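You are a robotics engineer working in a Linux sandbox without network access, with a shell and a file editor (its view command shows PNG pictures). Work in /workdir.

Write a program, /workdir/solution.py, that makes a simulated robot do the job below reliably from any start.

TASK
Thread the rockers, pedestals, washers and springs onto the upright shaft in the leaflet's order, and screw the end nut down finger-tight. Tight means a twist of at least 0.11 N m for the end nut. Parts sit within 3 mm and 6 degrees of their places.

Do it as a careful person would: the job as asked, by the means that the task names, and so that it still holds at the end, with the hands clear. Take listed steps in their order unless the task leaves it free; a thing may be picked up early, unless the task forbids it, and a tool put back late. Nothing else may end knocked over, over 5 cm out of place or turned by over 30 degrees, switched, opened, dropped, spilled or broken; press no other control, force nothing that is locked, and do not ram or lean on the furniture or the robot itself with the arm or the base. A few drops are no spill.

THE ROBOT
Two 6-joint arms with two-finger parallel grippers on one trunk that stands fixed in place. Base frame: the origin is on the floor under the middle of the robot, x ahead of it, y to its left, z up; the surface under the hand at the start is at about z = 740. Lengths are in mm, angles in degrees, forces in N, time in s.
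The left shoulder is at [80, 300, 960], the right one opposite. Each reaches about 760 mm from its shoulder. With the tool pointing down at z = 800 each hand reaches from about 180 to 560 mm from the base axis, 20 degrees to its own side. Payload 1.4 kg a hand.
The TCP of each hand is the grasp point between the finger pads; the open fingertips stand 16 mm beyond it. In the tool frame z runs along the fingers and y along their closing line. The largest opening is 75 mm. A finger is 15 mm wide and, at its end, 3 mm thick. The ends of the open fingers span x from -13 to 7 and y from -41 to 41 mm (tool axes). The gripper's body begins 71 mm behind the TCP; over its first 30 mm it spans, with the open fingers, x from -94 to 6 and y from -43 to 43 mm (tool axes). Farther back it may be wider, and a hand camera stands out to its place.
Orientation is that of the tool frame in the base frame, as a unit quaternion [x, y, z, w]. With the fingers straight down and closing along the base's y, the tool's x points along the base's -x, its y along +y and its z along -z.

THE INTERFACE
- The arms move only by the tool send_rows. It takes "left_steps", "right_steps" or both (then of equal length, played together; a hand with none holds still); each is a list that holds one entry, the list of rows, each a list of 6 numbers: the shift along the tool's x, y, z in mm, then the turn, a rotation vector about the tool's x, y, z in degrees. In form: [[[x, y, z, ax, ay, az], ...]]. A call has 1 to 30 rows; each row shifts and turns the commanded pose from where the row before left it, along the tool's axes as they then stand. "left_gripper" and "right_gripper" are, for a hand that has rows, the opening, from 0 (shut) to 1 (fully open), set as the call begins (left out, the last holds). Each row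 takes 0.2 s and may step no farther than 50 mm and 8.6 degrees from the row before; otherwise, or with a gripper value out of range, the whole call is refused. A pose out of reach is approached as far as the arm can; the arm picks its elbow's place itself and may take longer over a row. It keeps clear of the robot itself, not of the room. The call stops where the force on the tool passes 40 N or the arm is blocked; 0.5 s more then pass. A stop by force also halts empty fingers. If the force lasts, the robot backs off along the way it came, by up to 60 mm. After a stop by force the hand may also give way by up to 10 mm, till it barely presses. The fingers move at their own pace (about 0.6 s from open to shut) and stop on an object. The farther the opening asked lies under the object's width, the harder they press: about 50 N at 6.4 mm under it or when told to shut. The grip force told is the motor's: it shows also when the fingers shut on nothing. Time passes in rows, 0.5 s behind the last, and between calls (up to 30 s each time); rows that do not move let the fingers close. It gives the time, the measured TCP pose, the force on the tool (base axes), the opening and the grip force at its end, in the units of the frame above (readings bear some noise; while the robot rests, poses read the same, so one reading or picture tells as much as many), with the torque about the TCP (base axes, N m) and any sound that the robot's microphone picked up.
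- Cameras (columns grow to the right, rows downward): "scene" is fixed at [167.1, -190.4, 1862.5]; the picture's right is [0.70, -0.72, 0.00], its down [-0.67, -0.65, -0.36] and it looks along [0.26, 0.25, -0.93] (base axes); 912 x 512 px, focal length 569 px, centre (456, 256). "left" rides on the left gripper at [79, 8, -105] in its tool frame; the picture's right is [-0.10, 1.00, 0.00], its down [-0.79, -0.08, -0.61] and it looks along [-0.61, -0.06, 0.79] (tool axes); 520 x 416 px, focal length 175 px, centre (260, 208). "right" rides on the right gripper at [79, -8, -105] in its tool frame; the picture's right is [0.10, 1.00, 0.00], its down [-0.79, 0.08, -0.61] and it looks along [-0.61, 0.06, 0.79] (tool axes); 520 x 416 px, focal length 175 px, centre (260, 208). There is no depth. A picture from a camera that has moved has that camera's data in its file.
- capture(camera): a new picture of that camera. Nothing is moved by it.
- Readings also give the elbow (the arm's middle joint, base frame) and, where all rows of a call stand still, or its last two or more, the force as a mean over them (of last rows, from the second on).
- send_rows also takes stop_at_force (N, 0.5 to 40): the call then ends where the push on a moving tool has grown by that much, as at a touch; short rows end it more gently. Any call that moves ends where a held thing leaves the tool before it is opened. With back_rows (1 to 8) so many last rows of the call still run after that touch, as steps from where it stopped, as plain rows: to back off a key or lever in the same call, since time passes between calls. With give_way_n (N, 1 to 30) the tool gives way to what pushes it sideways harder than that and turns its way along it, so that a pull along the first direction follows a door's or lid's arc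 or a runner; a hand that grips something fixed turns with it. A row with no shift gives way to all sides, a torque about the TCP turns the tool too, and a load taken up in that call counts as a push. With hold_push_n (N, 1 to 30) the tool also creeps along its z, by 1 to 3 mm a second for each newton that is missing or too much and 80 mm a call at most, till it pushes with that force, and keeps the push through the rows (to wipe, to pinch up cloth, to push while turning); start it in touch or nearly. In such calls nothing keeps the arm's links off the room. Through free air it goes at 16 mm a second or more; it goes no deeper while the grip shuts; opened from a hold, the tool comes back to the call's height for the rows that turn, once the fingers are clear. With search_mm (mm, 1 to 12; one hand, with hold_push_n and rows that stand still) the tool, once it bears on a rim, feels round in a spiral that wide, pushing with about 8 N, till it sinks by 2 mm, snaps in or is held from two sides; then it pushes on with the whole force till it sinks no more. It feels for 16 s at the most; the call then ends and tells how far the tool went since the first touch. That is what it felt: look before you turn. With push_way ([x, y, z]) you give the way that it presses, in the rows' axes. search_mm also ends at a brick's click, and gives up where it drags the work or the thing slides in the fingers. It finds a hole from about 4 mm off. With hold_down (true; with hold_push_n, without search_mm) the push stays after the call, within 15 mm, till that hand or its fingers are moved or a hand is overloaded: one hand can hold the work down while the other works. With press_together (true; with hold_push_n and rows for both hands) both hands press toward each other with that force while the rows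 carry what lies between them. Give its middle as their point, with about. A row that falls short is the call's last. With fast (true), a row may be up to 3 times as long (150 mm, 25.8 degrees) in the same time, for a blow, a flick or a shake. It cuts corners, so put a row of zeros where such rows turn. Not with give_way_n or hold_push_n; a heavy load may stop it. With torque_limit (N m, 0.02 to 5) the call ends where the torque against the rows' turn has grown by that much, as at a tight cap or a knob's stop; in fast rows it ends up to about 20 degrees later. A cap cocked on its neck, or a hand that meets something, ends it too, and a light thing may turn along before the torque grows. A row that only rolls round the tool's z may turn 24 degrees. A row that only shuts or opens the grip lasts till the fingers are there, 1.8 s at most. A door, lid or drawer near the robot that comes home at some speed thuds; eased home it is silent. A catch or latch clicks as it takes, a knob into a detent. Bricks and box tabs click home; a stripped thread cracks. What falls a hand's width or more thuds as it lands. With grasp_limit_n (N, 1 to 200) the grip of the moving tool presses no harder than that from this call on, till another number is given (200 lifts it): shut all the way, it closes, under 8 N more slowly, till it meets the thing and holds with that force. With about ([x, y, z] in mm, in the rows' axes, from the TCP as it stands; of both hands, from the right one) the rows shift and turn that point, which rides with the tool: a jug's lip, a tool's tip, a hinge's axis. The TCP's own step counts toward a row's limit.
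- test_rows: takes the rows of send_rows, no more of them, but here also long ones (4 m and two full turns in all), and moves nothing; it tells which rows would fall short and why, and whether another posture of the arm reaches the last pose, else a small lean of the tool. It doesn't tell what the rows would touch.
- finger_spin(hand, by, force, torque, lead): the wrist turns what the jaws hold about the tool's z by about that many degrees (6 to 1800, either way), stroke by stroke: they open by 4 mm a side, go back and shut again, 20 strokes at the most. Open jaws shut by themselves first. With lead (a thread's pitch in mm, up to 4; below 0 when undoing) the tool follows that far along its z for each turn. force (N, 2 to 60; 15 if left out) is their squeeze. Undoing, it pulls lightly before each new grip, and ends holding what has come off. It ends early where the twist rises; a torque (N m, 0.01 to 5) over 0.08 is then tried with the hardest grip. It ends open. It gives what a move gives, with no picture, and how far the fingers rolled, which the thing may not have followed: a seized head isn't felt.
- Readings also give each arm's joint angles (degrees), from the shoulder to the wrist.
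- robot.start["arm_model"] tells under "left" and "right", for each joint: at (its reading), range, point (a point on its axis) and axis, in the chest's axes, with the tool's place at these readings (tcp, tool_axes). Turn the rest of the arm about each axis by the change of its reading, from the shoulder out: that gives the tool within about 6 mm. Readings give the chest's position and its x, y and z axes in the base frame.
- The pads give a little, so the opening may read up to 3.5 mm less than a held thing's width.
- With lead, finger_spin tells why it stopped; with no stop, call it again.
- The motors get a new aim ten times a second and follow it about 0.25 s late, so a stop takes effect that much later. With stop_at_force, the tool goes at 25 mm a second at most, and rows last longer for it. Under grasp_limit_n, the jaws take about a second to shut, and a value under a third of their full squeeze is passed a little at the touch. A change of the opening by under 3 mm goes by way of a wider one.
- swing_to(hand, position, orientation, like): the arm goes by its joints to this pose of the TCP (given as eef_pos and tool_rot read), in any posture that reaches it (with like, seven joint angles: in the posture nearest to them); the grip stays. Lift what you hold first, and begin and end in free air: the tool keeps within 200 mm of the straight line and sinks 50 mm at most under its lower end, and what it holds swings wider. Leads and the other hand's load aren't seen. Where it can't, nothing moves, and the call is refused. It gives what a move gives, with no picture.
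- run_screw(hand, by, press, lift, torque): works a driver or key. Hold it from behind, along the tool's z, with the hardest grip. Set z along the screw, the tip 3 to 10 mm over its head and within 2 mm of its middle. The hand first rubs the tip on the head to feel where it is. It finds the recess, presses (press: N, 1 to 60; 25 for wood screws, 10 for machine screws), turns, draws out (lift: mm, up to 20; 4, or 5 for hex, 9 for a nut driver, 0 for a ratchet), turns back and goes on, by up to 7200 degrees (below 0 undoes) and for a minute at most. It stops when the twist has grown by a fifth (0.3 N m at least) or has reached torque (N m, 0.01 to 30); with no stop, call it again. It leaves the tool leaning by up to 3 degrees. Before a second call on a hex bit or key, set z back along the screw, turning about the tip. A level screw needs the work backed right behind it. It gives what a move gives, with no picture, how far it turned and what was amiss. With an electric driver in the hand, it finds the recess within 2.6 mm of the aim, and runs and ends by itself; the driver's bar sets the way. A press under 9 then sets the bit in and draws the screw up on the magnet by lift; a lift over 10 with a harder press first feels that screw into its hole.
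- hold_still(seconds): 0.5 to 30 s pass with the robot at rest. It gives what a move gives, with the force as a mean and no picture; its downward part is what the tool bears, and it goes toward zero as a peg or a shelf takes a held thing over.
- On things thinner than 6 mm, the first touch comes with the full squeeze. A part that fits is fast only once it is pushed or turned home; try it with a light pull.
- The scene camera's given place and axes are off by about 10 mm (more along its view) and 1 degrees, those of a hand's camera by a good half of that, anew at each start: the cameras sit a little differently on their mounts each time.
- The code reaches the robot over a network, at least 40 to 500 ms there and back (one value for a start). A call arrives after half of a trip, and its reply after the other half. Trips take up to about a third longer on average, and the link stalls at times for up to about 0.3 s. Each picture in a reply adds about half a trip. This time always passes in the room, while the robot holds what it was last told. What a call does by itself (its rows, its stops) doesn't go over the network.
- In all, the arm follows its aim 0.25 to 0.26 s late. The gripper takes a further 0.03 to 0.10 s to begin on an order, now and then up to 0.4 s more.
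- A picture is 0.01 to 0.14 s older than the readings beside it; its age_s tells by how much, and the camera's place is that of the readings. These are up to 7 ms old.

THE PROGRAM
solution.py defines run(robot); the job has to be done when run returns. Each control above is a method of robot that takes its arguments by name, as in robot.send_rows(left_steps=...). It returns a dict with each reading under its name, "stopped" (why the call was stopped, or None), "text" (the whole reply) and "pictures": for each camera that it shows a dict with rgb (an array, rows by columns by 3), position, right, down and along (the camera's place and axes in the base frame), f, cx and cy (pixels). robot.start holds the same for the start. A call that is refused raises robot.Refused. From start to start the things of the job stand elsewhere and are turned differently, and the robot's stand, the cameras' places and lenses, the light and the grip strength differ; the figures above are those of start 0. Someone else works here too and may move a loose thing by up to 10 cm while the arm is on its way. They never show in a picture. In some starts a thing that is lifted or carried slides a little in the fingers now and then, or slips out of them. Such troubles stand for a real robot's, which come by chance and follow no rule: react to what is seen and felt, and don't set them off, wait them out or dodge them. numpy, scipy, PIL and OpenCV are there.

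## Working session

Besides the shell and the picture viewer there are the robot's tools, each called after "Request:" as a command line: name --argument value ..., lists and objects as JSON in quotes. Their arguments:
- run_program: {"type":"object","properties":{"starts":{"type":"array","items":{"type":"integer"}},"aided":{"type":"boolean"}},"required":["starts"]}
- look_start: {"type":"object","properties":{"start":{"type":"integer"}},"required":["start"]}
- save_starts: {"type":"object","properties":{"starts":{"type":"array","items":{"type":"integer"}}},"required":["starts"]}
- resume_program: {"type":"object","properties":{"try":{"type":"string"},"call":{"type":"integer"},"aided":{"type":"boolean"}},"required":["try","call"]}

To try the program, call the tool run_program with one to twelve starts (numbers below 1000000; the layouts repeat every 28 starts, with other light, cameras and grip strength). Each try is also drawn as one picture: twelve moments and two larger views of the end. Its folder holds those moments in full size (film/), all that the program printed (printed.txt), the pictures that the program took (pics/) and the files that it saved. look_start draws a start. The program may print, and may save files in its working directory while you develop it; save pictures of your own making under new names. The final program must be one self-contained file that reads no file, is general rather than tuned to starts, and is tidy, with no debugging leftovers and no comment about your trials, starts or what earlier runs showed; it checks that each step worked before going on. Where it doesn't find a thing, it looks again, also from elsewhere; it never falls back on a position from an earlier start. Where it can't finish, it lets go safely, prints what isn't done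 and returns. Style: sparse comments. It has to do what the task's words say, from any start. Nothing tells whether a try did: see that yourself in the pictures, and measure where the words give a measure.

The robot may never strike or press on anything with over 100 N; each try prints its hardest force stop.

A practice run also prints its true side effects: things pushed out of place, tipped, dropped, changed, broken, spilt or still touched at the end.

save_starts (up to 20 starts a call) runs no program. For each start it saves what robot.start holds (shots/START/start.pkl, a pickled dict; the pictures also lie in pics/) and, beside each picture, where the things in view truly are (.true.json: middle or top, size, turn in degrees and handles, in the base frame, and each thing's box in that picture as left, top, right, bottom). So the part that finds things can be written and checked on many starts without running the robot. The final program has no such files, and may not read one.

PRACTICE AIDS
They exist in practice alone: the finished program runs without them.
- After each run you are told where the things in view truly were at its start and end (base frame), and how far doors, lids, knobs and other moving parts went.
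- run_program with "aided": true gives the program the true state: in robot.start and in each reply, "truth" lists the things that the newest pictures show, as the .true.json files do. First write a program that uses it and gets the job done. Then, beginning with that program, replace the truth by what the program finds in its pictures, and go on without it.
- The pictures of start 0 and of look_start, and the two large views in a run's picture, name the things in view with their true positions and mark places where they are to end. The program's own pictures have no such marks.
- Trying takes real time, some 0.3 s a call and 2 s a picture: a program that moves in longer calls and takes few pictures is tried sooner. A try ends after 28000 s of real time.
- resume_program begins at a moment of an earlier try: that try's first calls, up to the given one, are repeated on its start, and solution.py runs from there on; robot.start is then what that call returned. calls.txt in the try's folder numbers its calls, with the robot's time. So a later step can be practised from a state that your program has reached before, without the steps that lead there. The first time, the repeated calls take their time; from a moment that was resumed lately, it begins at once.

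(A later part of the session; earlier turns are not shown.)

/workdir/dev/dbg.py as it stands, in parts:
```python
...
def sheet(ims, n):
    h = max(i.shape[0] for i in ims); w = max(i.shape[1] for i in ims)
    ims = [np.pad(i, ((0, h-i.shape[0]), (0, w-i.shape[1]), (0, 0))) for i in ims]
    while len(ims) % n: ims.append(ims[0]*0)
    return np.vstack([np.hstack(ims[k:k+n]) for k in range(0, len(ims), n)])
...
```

View /tmp/a.png

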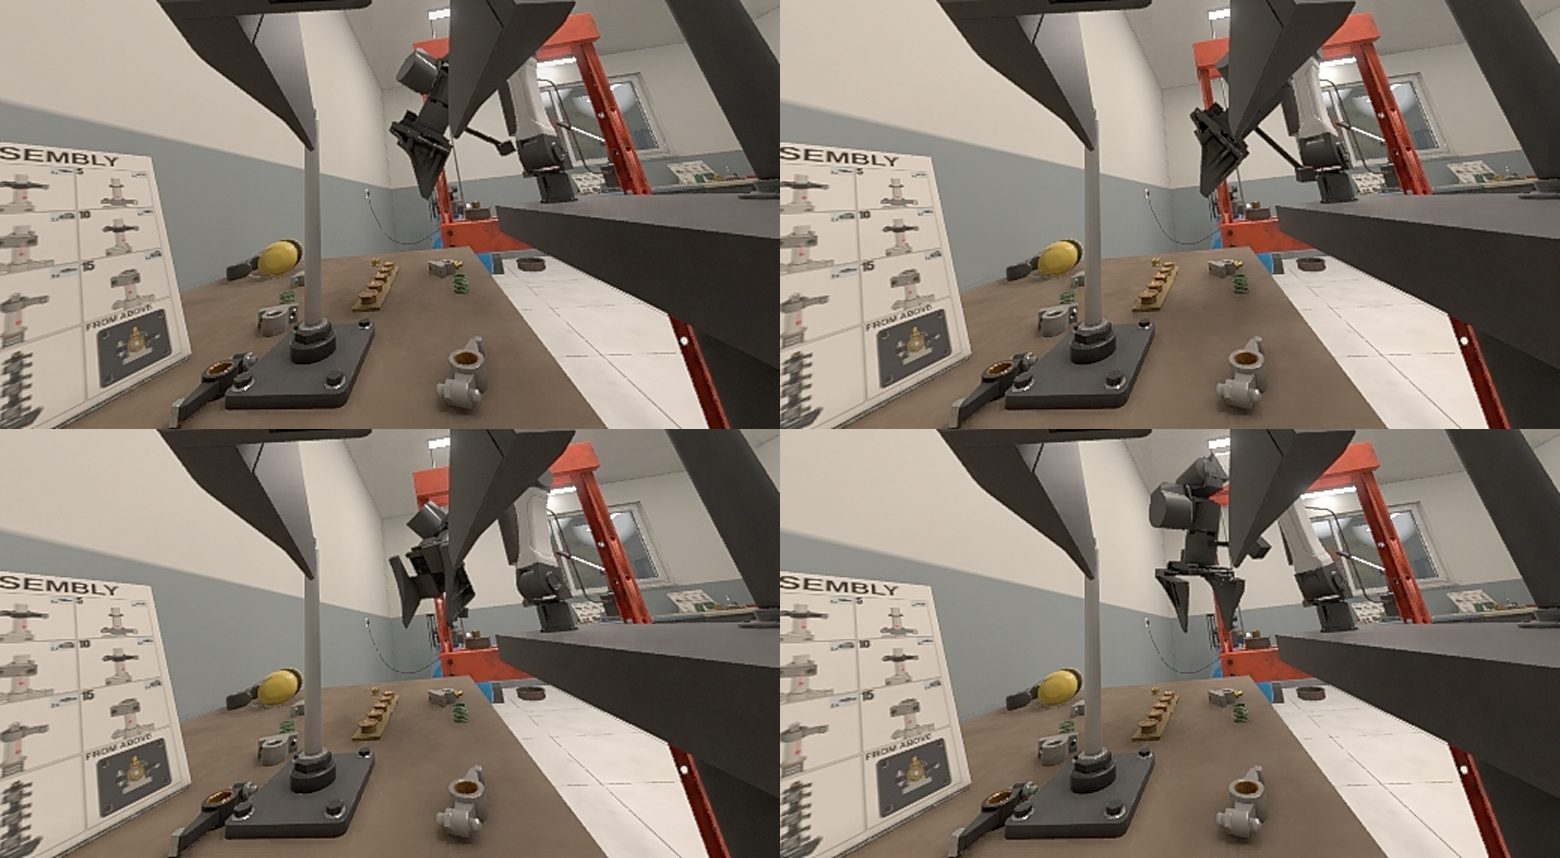

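View /tmp/b.png

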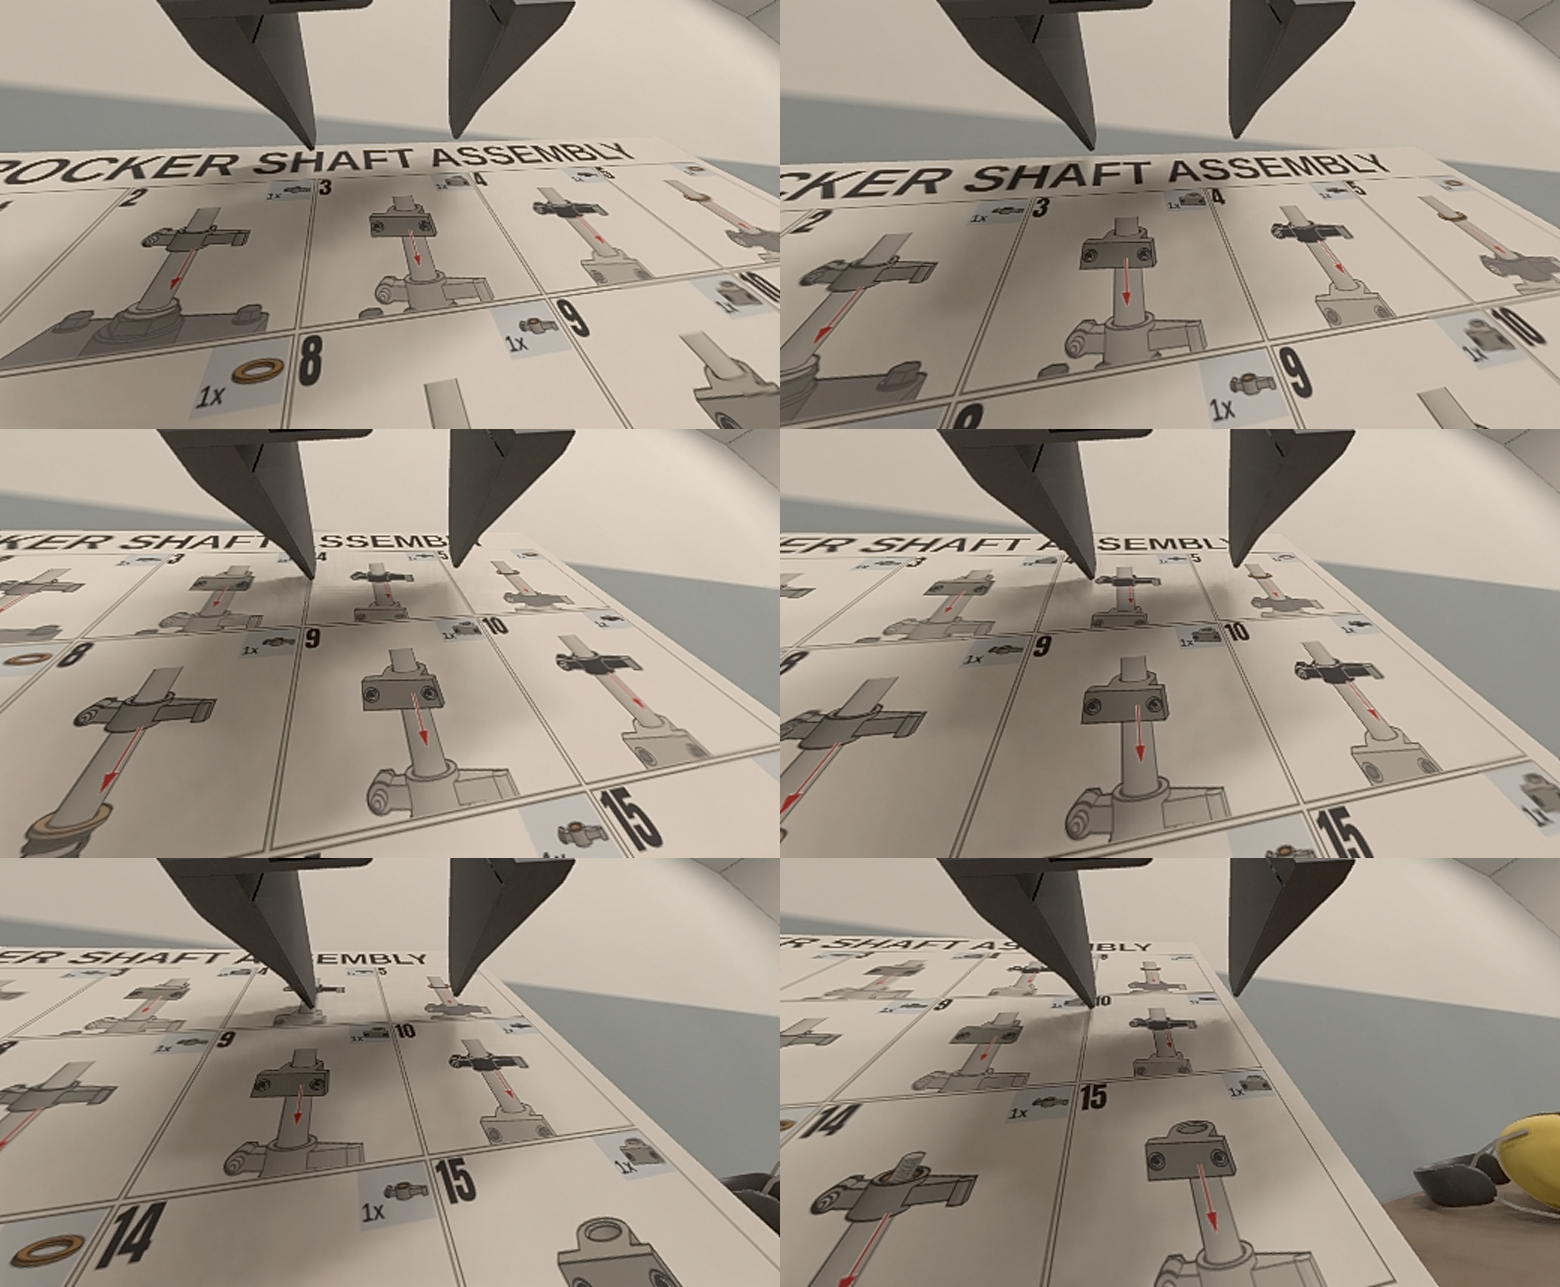

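```bash
cd /workdir; cat > /tmp/t.py <<'EOF'
import sys; sys.path.insert(0,'/workdir/dev')
from dbg import *; import pickle
D=pickle.load(open('/workdir/runs/007_start1/log.pkl','rb'))
L=[e['pic']['rgb'][::-1,::-1,::-1][130:,:] for e in D['log'] if e['tag'] in('leaf',)]
def c(i,x,y,w=50,h=44,k=8):
    im=L[i][int(y/1.5-h/2):int(y/1.5+h/2),int(x/1.5-w/2):int(x/1.5+w/2)].astype(float); im=np.clip(im/np.percentile(im,98,axis=(0,1))*255,0,255).astype(np.uint8)
    return cv2.resize(im,None,fx=k,fy=k,interpolation=cv2.INTER_LANCZOS4)
cv2.imwrite('/tmp/a.png',sheet([c(1,410,200),c(1,700,335),c(0,735,295),c(4,645,295),c(1,350,235),c(0,725,375),c(3,352,255),c(5,410,280)],4))
EOF
python3 /tmp/t.py
```

```text
(no output)
```

View /tmp/a.png

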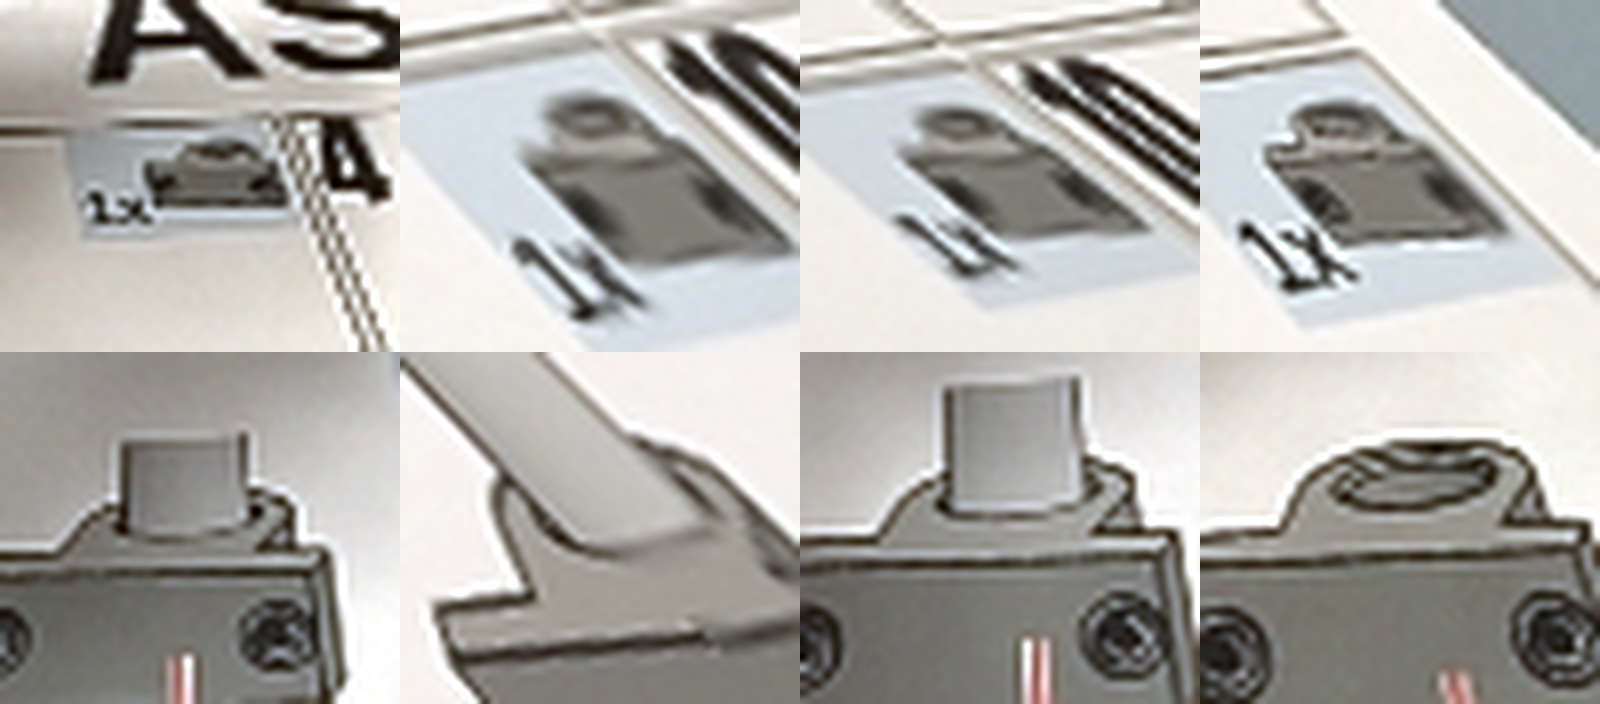

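```bash
cd /workdir; export OMP_NUM_THREADS=1; cat > /tmp/t.py <<'EOF'
import sys; sys.path.insert(0,'/workdir/dev')
from dbg import *; import pickle
D=pickle.load(open('/workdir/runs/007_start1/log.pkl','rb'))
F=[e for e in D['log'] if e['tag']=='finger']
print([(e['cam'],e['read'][e['cam']+'_gripper_width']) for e in F])
ims=[]
for i in (0,3,5):
    im=cv2.resize(F[i]['pic']['rgb'][170:330,130:420,::-1],None,fx=3.2,fy=3.2,interpolation=cv2.INTER_CUBIC); ims.append(im)
ims.append(cv2.resize(F[7]['pic']['rgb'][170:330,100:390,::-1],None,fx=3.2,fy=3.2,interpolation=cv2.INTER_CUBIC))
cv2.imwrite('/tmp/a.png',(255*(sheet(ims,2)/255)**.6).astype(np.uint8))
# subpixel finger edges per row
for e in F:
    g=e['pic']['rgb'].astype(float).mean(2); out=[]
    for row in (196,205,215,225,240,255):
        p=g[row,110:410]; dark=p<0.5*np.percentile(p,90)+0.5*np.percentile(p,3)*0+10
        d=np.diff(p); ed=[]
        for j in np.flatnonzero(np.diff(dark.astype(int))):
            lo=max(j-2,0); w=np.abs(d[lo:j+3]); ed.append(110+1+(w*np.arange(lo,lo+len(w))).sum()/w.sum())
        out.append(' '.join('%.1f'%x for x in ed))
    if e['cam']=='left': print(e['read']['left_gripper_width'],' | '.join(out))
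EOF
python3 /tmp/t.py
```

```text
[('left', 75.2), ('left', 59.9), ('left', 45.0), ('left', 30.1), ('left', 15.0), ('left', 0.2), ('left', 75.1), ('right', 74.9), ('right', 60.0), ('right', 45.1), ('right', 30.1), ('right', 14.9), ('right', 0.0), ('right', 75.2)]
75.2 184.1 189.4 211.7 218.4 267.6 267.7 278.5 278.6 282.6 282.6 308.9 323.5 324.4 325.6 338.2 339.6 345.4 346.8 348.3 348.5 354.2 354.8 356.5 357.8 362.5 363.0 363.0 370.1 371.6 | 138.3 138.4 170.7 170.8 173.5 178.2 206.2 222.0 222.6 223.9 224.6 228.4 228.9 229.4 233.7 234.0 234.3 239.7 243.9 245.2 246.9 247.7 253.9 254.0 254.9 256.9 258.6 259.9 280.4 281.5 284.0 285.9 302.2 302.8 306.5 309.8 309.9 331.8 332.4 | 199.2 221.1 311.2 344.7 | 188.9 221.0 313.0 358.1 | 173.8 221.0 315.2 378.1 | 158.8 220.7 318.0 393.7
59.9 134.1 134.1 183.6 192.2 211.9 212.4 215.3 217.0 221.2 227.7 267.5 267.6 278.8 279.5 282.4 287.2 288.2 291.8 294.8 299.8 299.9 312.3 313.6 | 138.4 138.5 171.3 171.5 176.6 177.0 213.5 214.2 214.3 234.6 235.3 239.7 244.0 245.2 246.4 247.9 249.0 254.8 254.9 255.1 275.3 319.4 320.7 | 208.9 229.7 301.9 331.5 | 199.3 230.1 303.1 343.7 | 185.2 230.1 305.8 362.0 | 171.0 229.7 307.9 377.0
45.0 133.8 134.0 184.8 188.8 211.1 213.5 217.6 219.2 229.8 236.7 267.5 267.5 278.4 278.5 282.2 286.4 290.7 290.9 291.1 301.2 301.4 | 121.8 123.4 138.0 138.3 170.4 171.9 173.5 178.5 220.5 220.9 223.4 224.2 224.5 238.5 243.8 243.9 246.9 247.6 253.6 253.8 255.0 256.8 258.9 259.9 261.6 263.3 280.4 291.6 291.7 307.5 307.6 | 218.9 238.6 292.9 318.2 | 210.1 239.1 293.9 329.3 | 197.0 239.0 296.0 346.2 | 183.3 239.1 298.2 360.7
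30.1 133.9 134.1 184.7 188.9 211.2 212.7 218.0 219.2 239.1 245.6 267.4 267.5 278.4 278.6 282.0 290.5 290.6 | 115.6 116.0 135.3 136.5 137.8 138.2 170.5 171.9 173.5 178.4 213.5 213.6 220.5 221.0 222.8 224.3 225.9 227.4 228.9 229.7 233.8 234.0 234.2 248.2 253.7 253.7 255.0 256.8 258.3 259.9 261.6 262.5 281.5 295.8 296.0 | 181.3 182.1 187.3 188.0 229.1 247.3 283.4 305.3 367.0 367.2 378.1 378.7 389.4 394.5 394.7 395.6 397.9 400.5 401.3 401.6 402.0 | 220.9 248.1 284.8 315.4 | 208.7 248.1 286.7 331.0 | 196.2 248.1 288.9 344.4
15.0 133.9 134.0 186.0 188.1 210.4 215.6 217.1 219.8 248.1 254.6 267.5 267.6 273.1 280.5 282.0 282.3 296.9 297.6 305.9 307.1 308.0 308.8 309.7 311.0 311.9 312.9 314.2 318.9 319.5 | 138.0 138.2 170.4 173.4 173.6 178.5 220.4 220.8 222.0 224.4 225.8 228.3 229.0 229.4 233.9 233.9 234.2 238.5 243.7 257.4 259.2 259.8 260.4 263.8 274.0 284.5 285.3 297.0 297.1 | 160.5 160.7 239.3 256.1 274.3 292.6 408.2 408.2 | 231.9 256.9 275.4 301.9 | 220.7 257.0 277.3 315.8 | 209.3 257.1 279.3 328.4
0.2 133.9 134.1 178.9 191.8 211.9 212.6 253.5 253.6 259.1 268.0 282.0 289.2 291.9 298.8 299.0 302.3 302.9 | 138.3 138.4 148.6 149.0 171.4 171.7 198.2 201.3 202.4 203.6 207.3 207.4 213.5 213.7 218.0 221.7 222.6 224.2 226.1 227.2 228.5 229.5 233.7 234.0 238.3 239.0 243.0 248.4 256.1 271.8 271.9 | 251.3 278.1 | 244.9 286.4 | 234.7 298.8 | 224.7 310.4
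75.1 133.8 134.0 179.0 192.0 211.9 218.3 253.2 253.4 282.0 287.5 287.9 289.5 290.4 308.8 308.9 323.5 323.6 | 138.3 138.4 171.3 172.0 202.5 204.1 205.4 221.9 222.7 224.3 226.0 227.1 228.6 229.5 233.4 233.8 238.5 239.1 242.9 248.4 268.3 309.9 309.9 331.8 331.9 | 199.1 221.1 311.2 344.8 | 188.9 221.0 313.0 358.1 | 173.7 221.0 315.2 378.1 | 158.8 220.7 318.0 393.7
```

View /tmp/a.png

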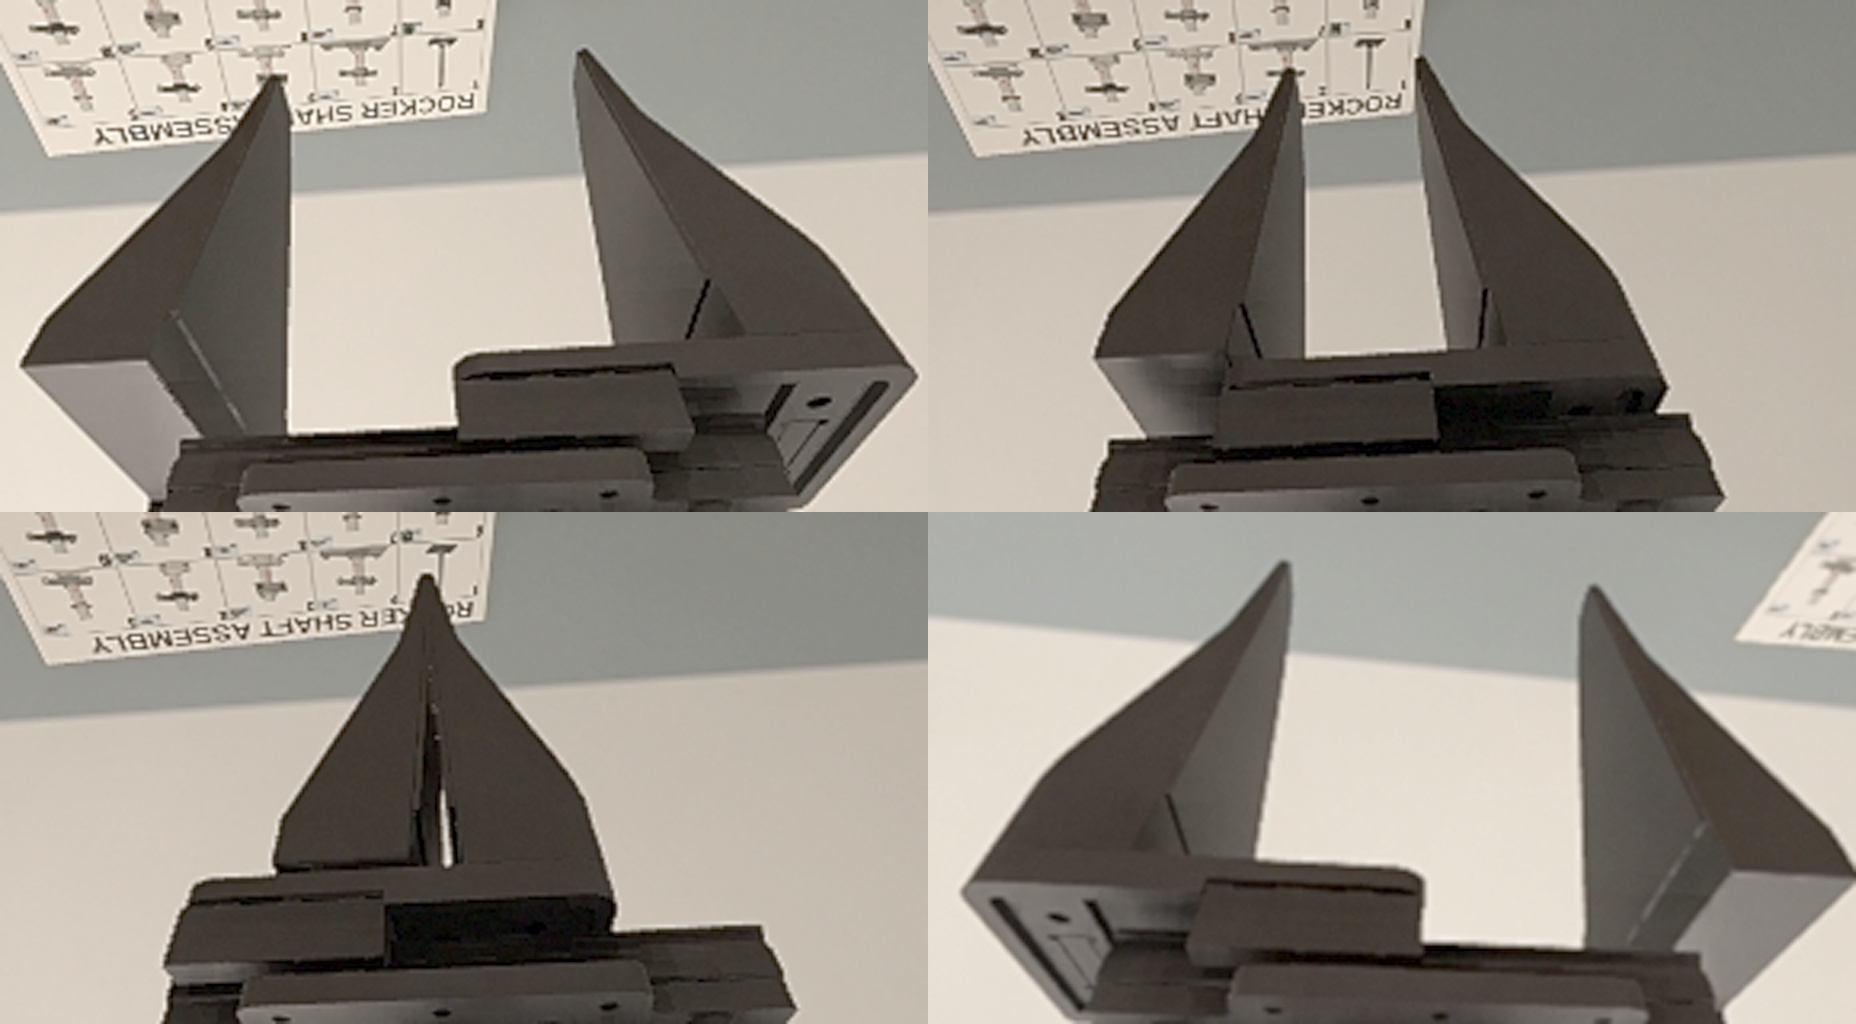

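```bash
cd /workdir && ls -la . dev runs && cat dev/base0.py dev/kin.py dev/base1.py
```

```text
.:
total 40
drwxr-xr-x  7 agent agent 4096 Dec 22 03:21 .
drwxr-xr-x 22 root  root  4096 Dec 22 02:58 ..
drwxr-xr-x  2 agent agent 4096 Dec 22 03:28 dev
drwxr-xr-x  2 agent agent 4096 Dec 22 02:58 pics
drwxr-xr-x  8 agent agent 4096 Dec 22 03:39 runs
drwxr-xr-x 42 agent agent 4096 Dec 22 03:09 shots
-rw-r--r--  1 agent agent 6568 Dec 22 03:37 solution.py
drwxr-xr-x  3 agent agent 4096 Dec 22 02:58 start0

dev:
total 36
drwxr-xr-x 2 agent agent 4096 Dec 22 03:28 .
drwxr-xr-x 7 agent agent 4096 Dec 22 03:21 ..
-rw-r--r-- 1 agent agent 1629 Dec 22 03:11 base0.py
-rw-r--r-- 1 agent agent 1399 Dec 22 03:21 base1.py
-rw-r--r-- 1 agent agent 2838 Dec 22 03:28 dbg.py
-rw-r--r-- 1 agent agent 1561 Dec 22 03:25 geo.py
-rw-r--r-- 1 agent agent 1579 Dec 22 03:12 kin.py
-rw-r--r-- 1 agent agent 6636 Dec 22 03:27 vis.py

runs:
total 32
drwxr-xr-x 8 agent agent 4096 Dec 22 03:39 .
drwxr-xr-x 7 agent agent 4096 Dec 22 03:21 ..
drwxr-xr-x 3 agent agent 4096 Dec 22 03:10 003_start1
drwxr-xr-x 4 agent agent 4096 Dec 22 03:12 004_start1
drwxr-xr-x 4 agent agent 4096 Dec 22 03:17 005_start1
drwxr-xr-x 4 agent agent 4096 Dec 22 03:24 006_start1
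drwxr-xr-x 4 agent agent 4096 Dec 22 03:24 006_start11
drwxr-xr-x 4 agent agent 4096 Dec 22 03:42 007_start1
import numpy as np, cv2, pickle, json, time
from scipy.spatial.transform import Rotation as Rot

def Rz(a): return Rot.from_euler('z', a, degrees=True).as_matrix()
def Ry(a): return Rot.from_euler('y', a, degrees=True).as_matrix()
def Rx(a): return Rot.from_euler('x', a, degrees=True).as_matrix()
DOWN = np.diag([-1., 1., -1.])
def pose(r, h): return np.array(r[h+'_eef_pos']), Rot.from_quat(r[h+'_tool_rot']).as_matrix()
def rows_between(p0, R0, p1, R1, step=30, turn=7):
    rv = Rot.from_matrix(R0.T @ R1).as_rotvec(degrees=True)
    n = max(1, int(np.ceil(max(np.linalg.norm(p1-p0)/step, np.linalg.norm(rv)/turn))))
    rows = []; R = R0
    for i in range(n):
        rows.append([float(v) for v in list(R.T @ (p1-p0)/n) + list(rv/n)])
        R = R @ Rot.from_rotvec(rv/n, degrees=True).as_matrix()
    return rows
class Bot:
    def __init__(s, robot):
        s.r = robot; s.last = robot.start; s.log = []
    def go(s, h, p, R, grip=None, **kw):
        p0, R0 = pose(s.last, h)
        rows = rows_between(p0, R0, np.array(p, float), R)
        for i in range(0, len(rows), 30):
            a = {h+'_steps': [rows[i:i+30]]}
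            if grip is not None: a[h+'_gripper'] = grip
            s.last = s.r.send_rows(**a, **kw)
        p2, R2 = pose(s.last, h)
        print('go', h, np.round(p), 'err', np.round(p2-p, 1), np.round(Rot.from_matrix(R2 @ R.T).as_rotvec(degrees=True), 1), s.last['stopped'], list(s.last['pictures']), s.last[h+'_joint angles'])
        return s.last
    def cap(s, c):
        r = s.r.capture(camera=c); s.log.append(r); return r
    def save(s): pickle.dump(s.log, open('log.pkl', 'wb'))
import numpy as np
from scipy.spatial.transform import Rotation as Rot
from scipy.optimize import least_squares
def axrot(a, deg):
    t=np.radians(deg); K=np.array([[0,-a[2],a[1]],[a[2],0,-a[0]],[-a[1],a[0],0]])
    return np.eye(3)+np.sin(t)*K+(1-np.cos(t))*K@K
class Kin:
    def __init__(s, start, h):
        m = start['arm_model'][h]
        s.idx=[0,1,3,4,5,6]
        s.at=np.array(m['at'])[s.idx]; s.rng=np.array(m['range'])[s.idx]
        c=np.array(start['chest position'])
        s.pt=np.array(m['point'])[s.idx]+c; s.ax=np.array(m['axis'])[s.idx]; s.ax/=np.linalg.norm(s.ax,axis=1)[:,None]
        s.tcp=np.array(m['tcp'])+c; u,_,v=np.linalg.svd(np.array(m['tool_axes']).T); s.R=u@v
    def fk(s,q,full=False):
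        R=np.eye(3); t=np.zeros(3); P=[];A=[]
        for i in range(6):
            P.append(R@s.pt[i]+t); A.append(R@s.ax[i])
            Q=axrot(s.ax[i],q[i]-s.at[i]); t=R@(s.pt[i]-Q@s.pt[i])+t; R=R@Q
        if full: return R@s.tcp+t, R@s.R, np.array(P), np.array(A)
        return R@s.tcp+t, R@s.R
    def ik(s,p,R,q0=None):
        q=np.array(s.at if q0 is None else q0,float)
        for it in range(60):
            pp,RR,P,A=s.fk(q,True)
            e=np.r_[p-pp, 200*Rot.from_matrix(R@RR.T).as_rotvec()]
            if np.abs(e).max()<0.02: return q,True
            J=np.vstack([np.cross(A,pp-P).T,200*A.T])
            dq=np.degrees(np.linalg.solve(J.T@J+25*np.eye(6),J.T@e))
            q=q+dq*min(1,20/np.abs(dq).max())
            q[2]=max(q[2],0.0)
        return q,False
    def margin(s,q): return np.minimum(q-s.rng[:,0],s.rng[:,1]-q)
def tool(az, tilt, roll=0): return Rz(az) @ Ry(-tilt) @ DOWN @ Rz(roll)
class Bot1:
    def __init__(s, robot):
        s.r = robot; s.last = robot.start; s.log = []
        s.cmd = {h: pose(robot.start, h) for h in ('left', 'right')}
        s.K = {h: Kin(robot.start, h) for h in ('left', 'right')}
    def go(s, h, p, R, grip=None, step=35, say=False, **kw):
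        p = np.array(p, float)
        rows = rows_between(*s.cmd[h], p, R, step=step)
        for i in range(0, len(rows), 30):
            a = {h+'_steps': [rows[i:i+30]]}
            if grip is not None: a[h+'_gripper'] = grip
            s.last = s.r.send_rows(**a, **kw)
            if s.last['stopped']: break
        s.cmd[h] = (p, R)
        p2, R2 = pose(s.last, h)
        if s.last['stopped'] or np.linalg.norm(p2-p) > 15: s.cmd[h] = (p2, R2); say = True
        if say: print('go', h, np.round(p), 'err', np.round(p2-p, 1), np.round(Rot.from_matrix(R2 @ R.T).as_rotvec(degrees=True), 1), s.last['stopped'], s.last[h+'_contact_force'], s.last[h+'_gripper_width'])
        return s.last
    def cap(s, c, tag=''):
        r = s.r.capture(camera=c)
        s.log.append(dict(cam=c, tag=tag, pic=r['pictures'][c], truth=r.get('truth'), read={k: v for k, v in s.last.items() if k not in ('pictures', 'truth')}))
        return r['pictures'][c]
    def save(s): pickle.dump(dict(start=s.r.start, log=s.log), open('log.pkl', 'wb'))
```

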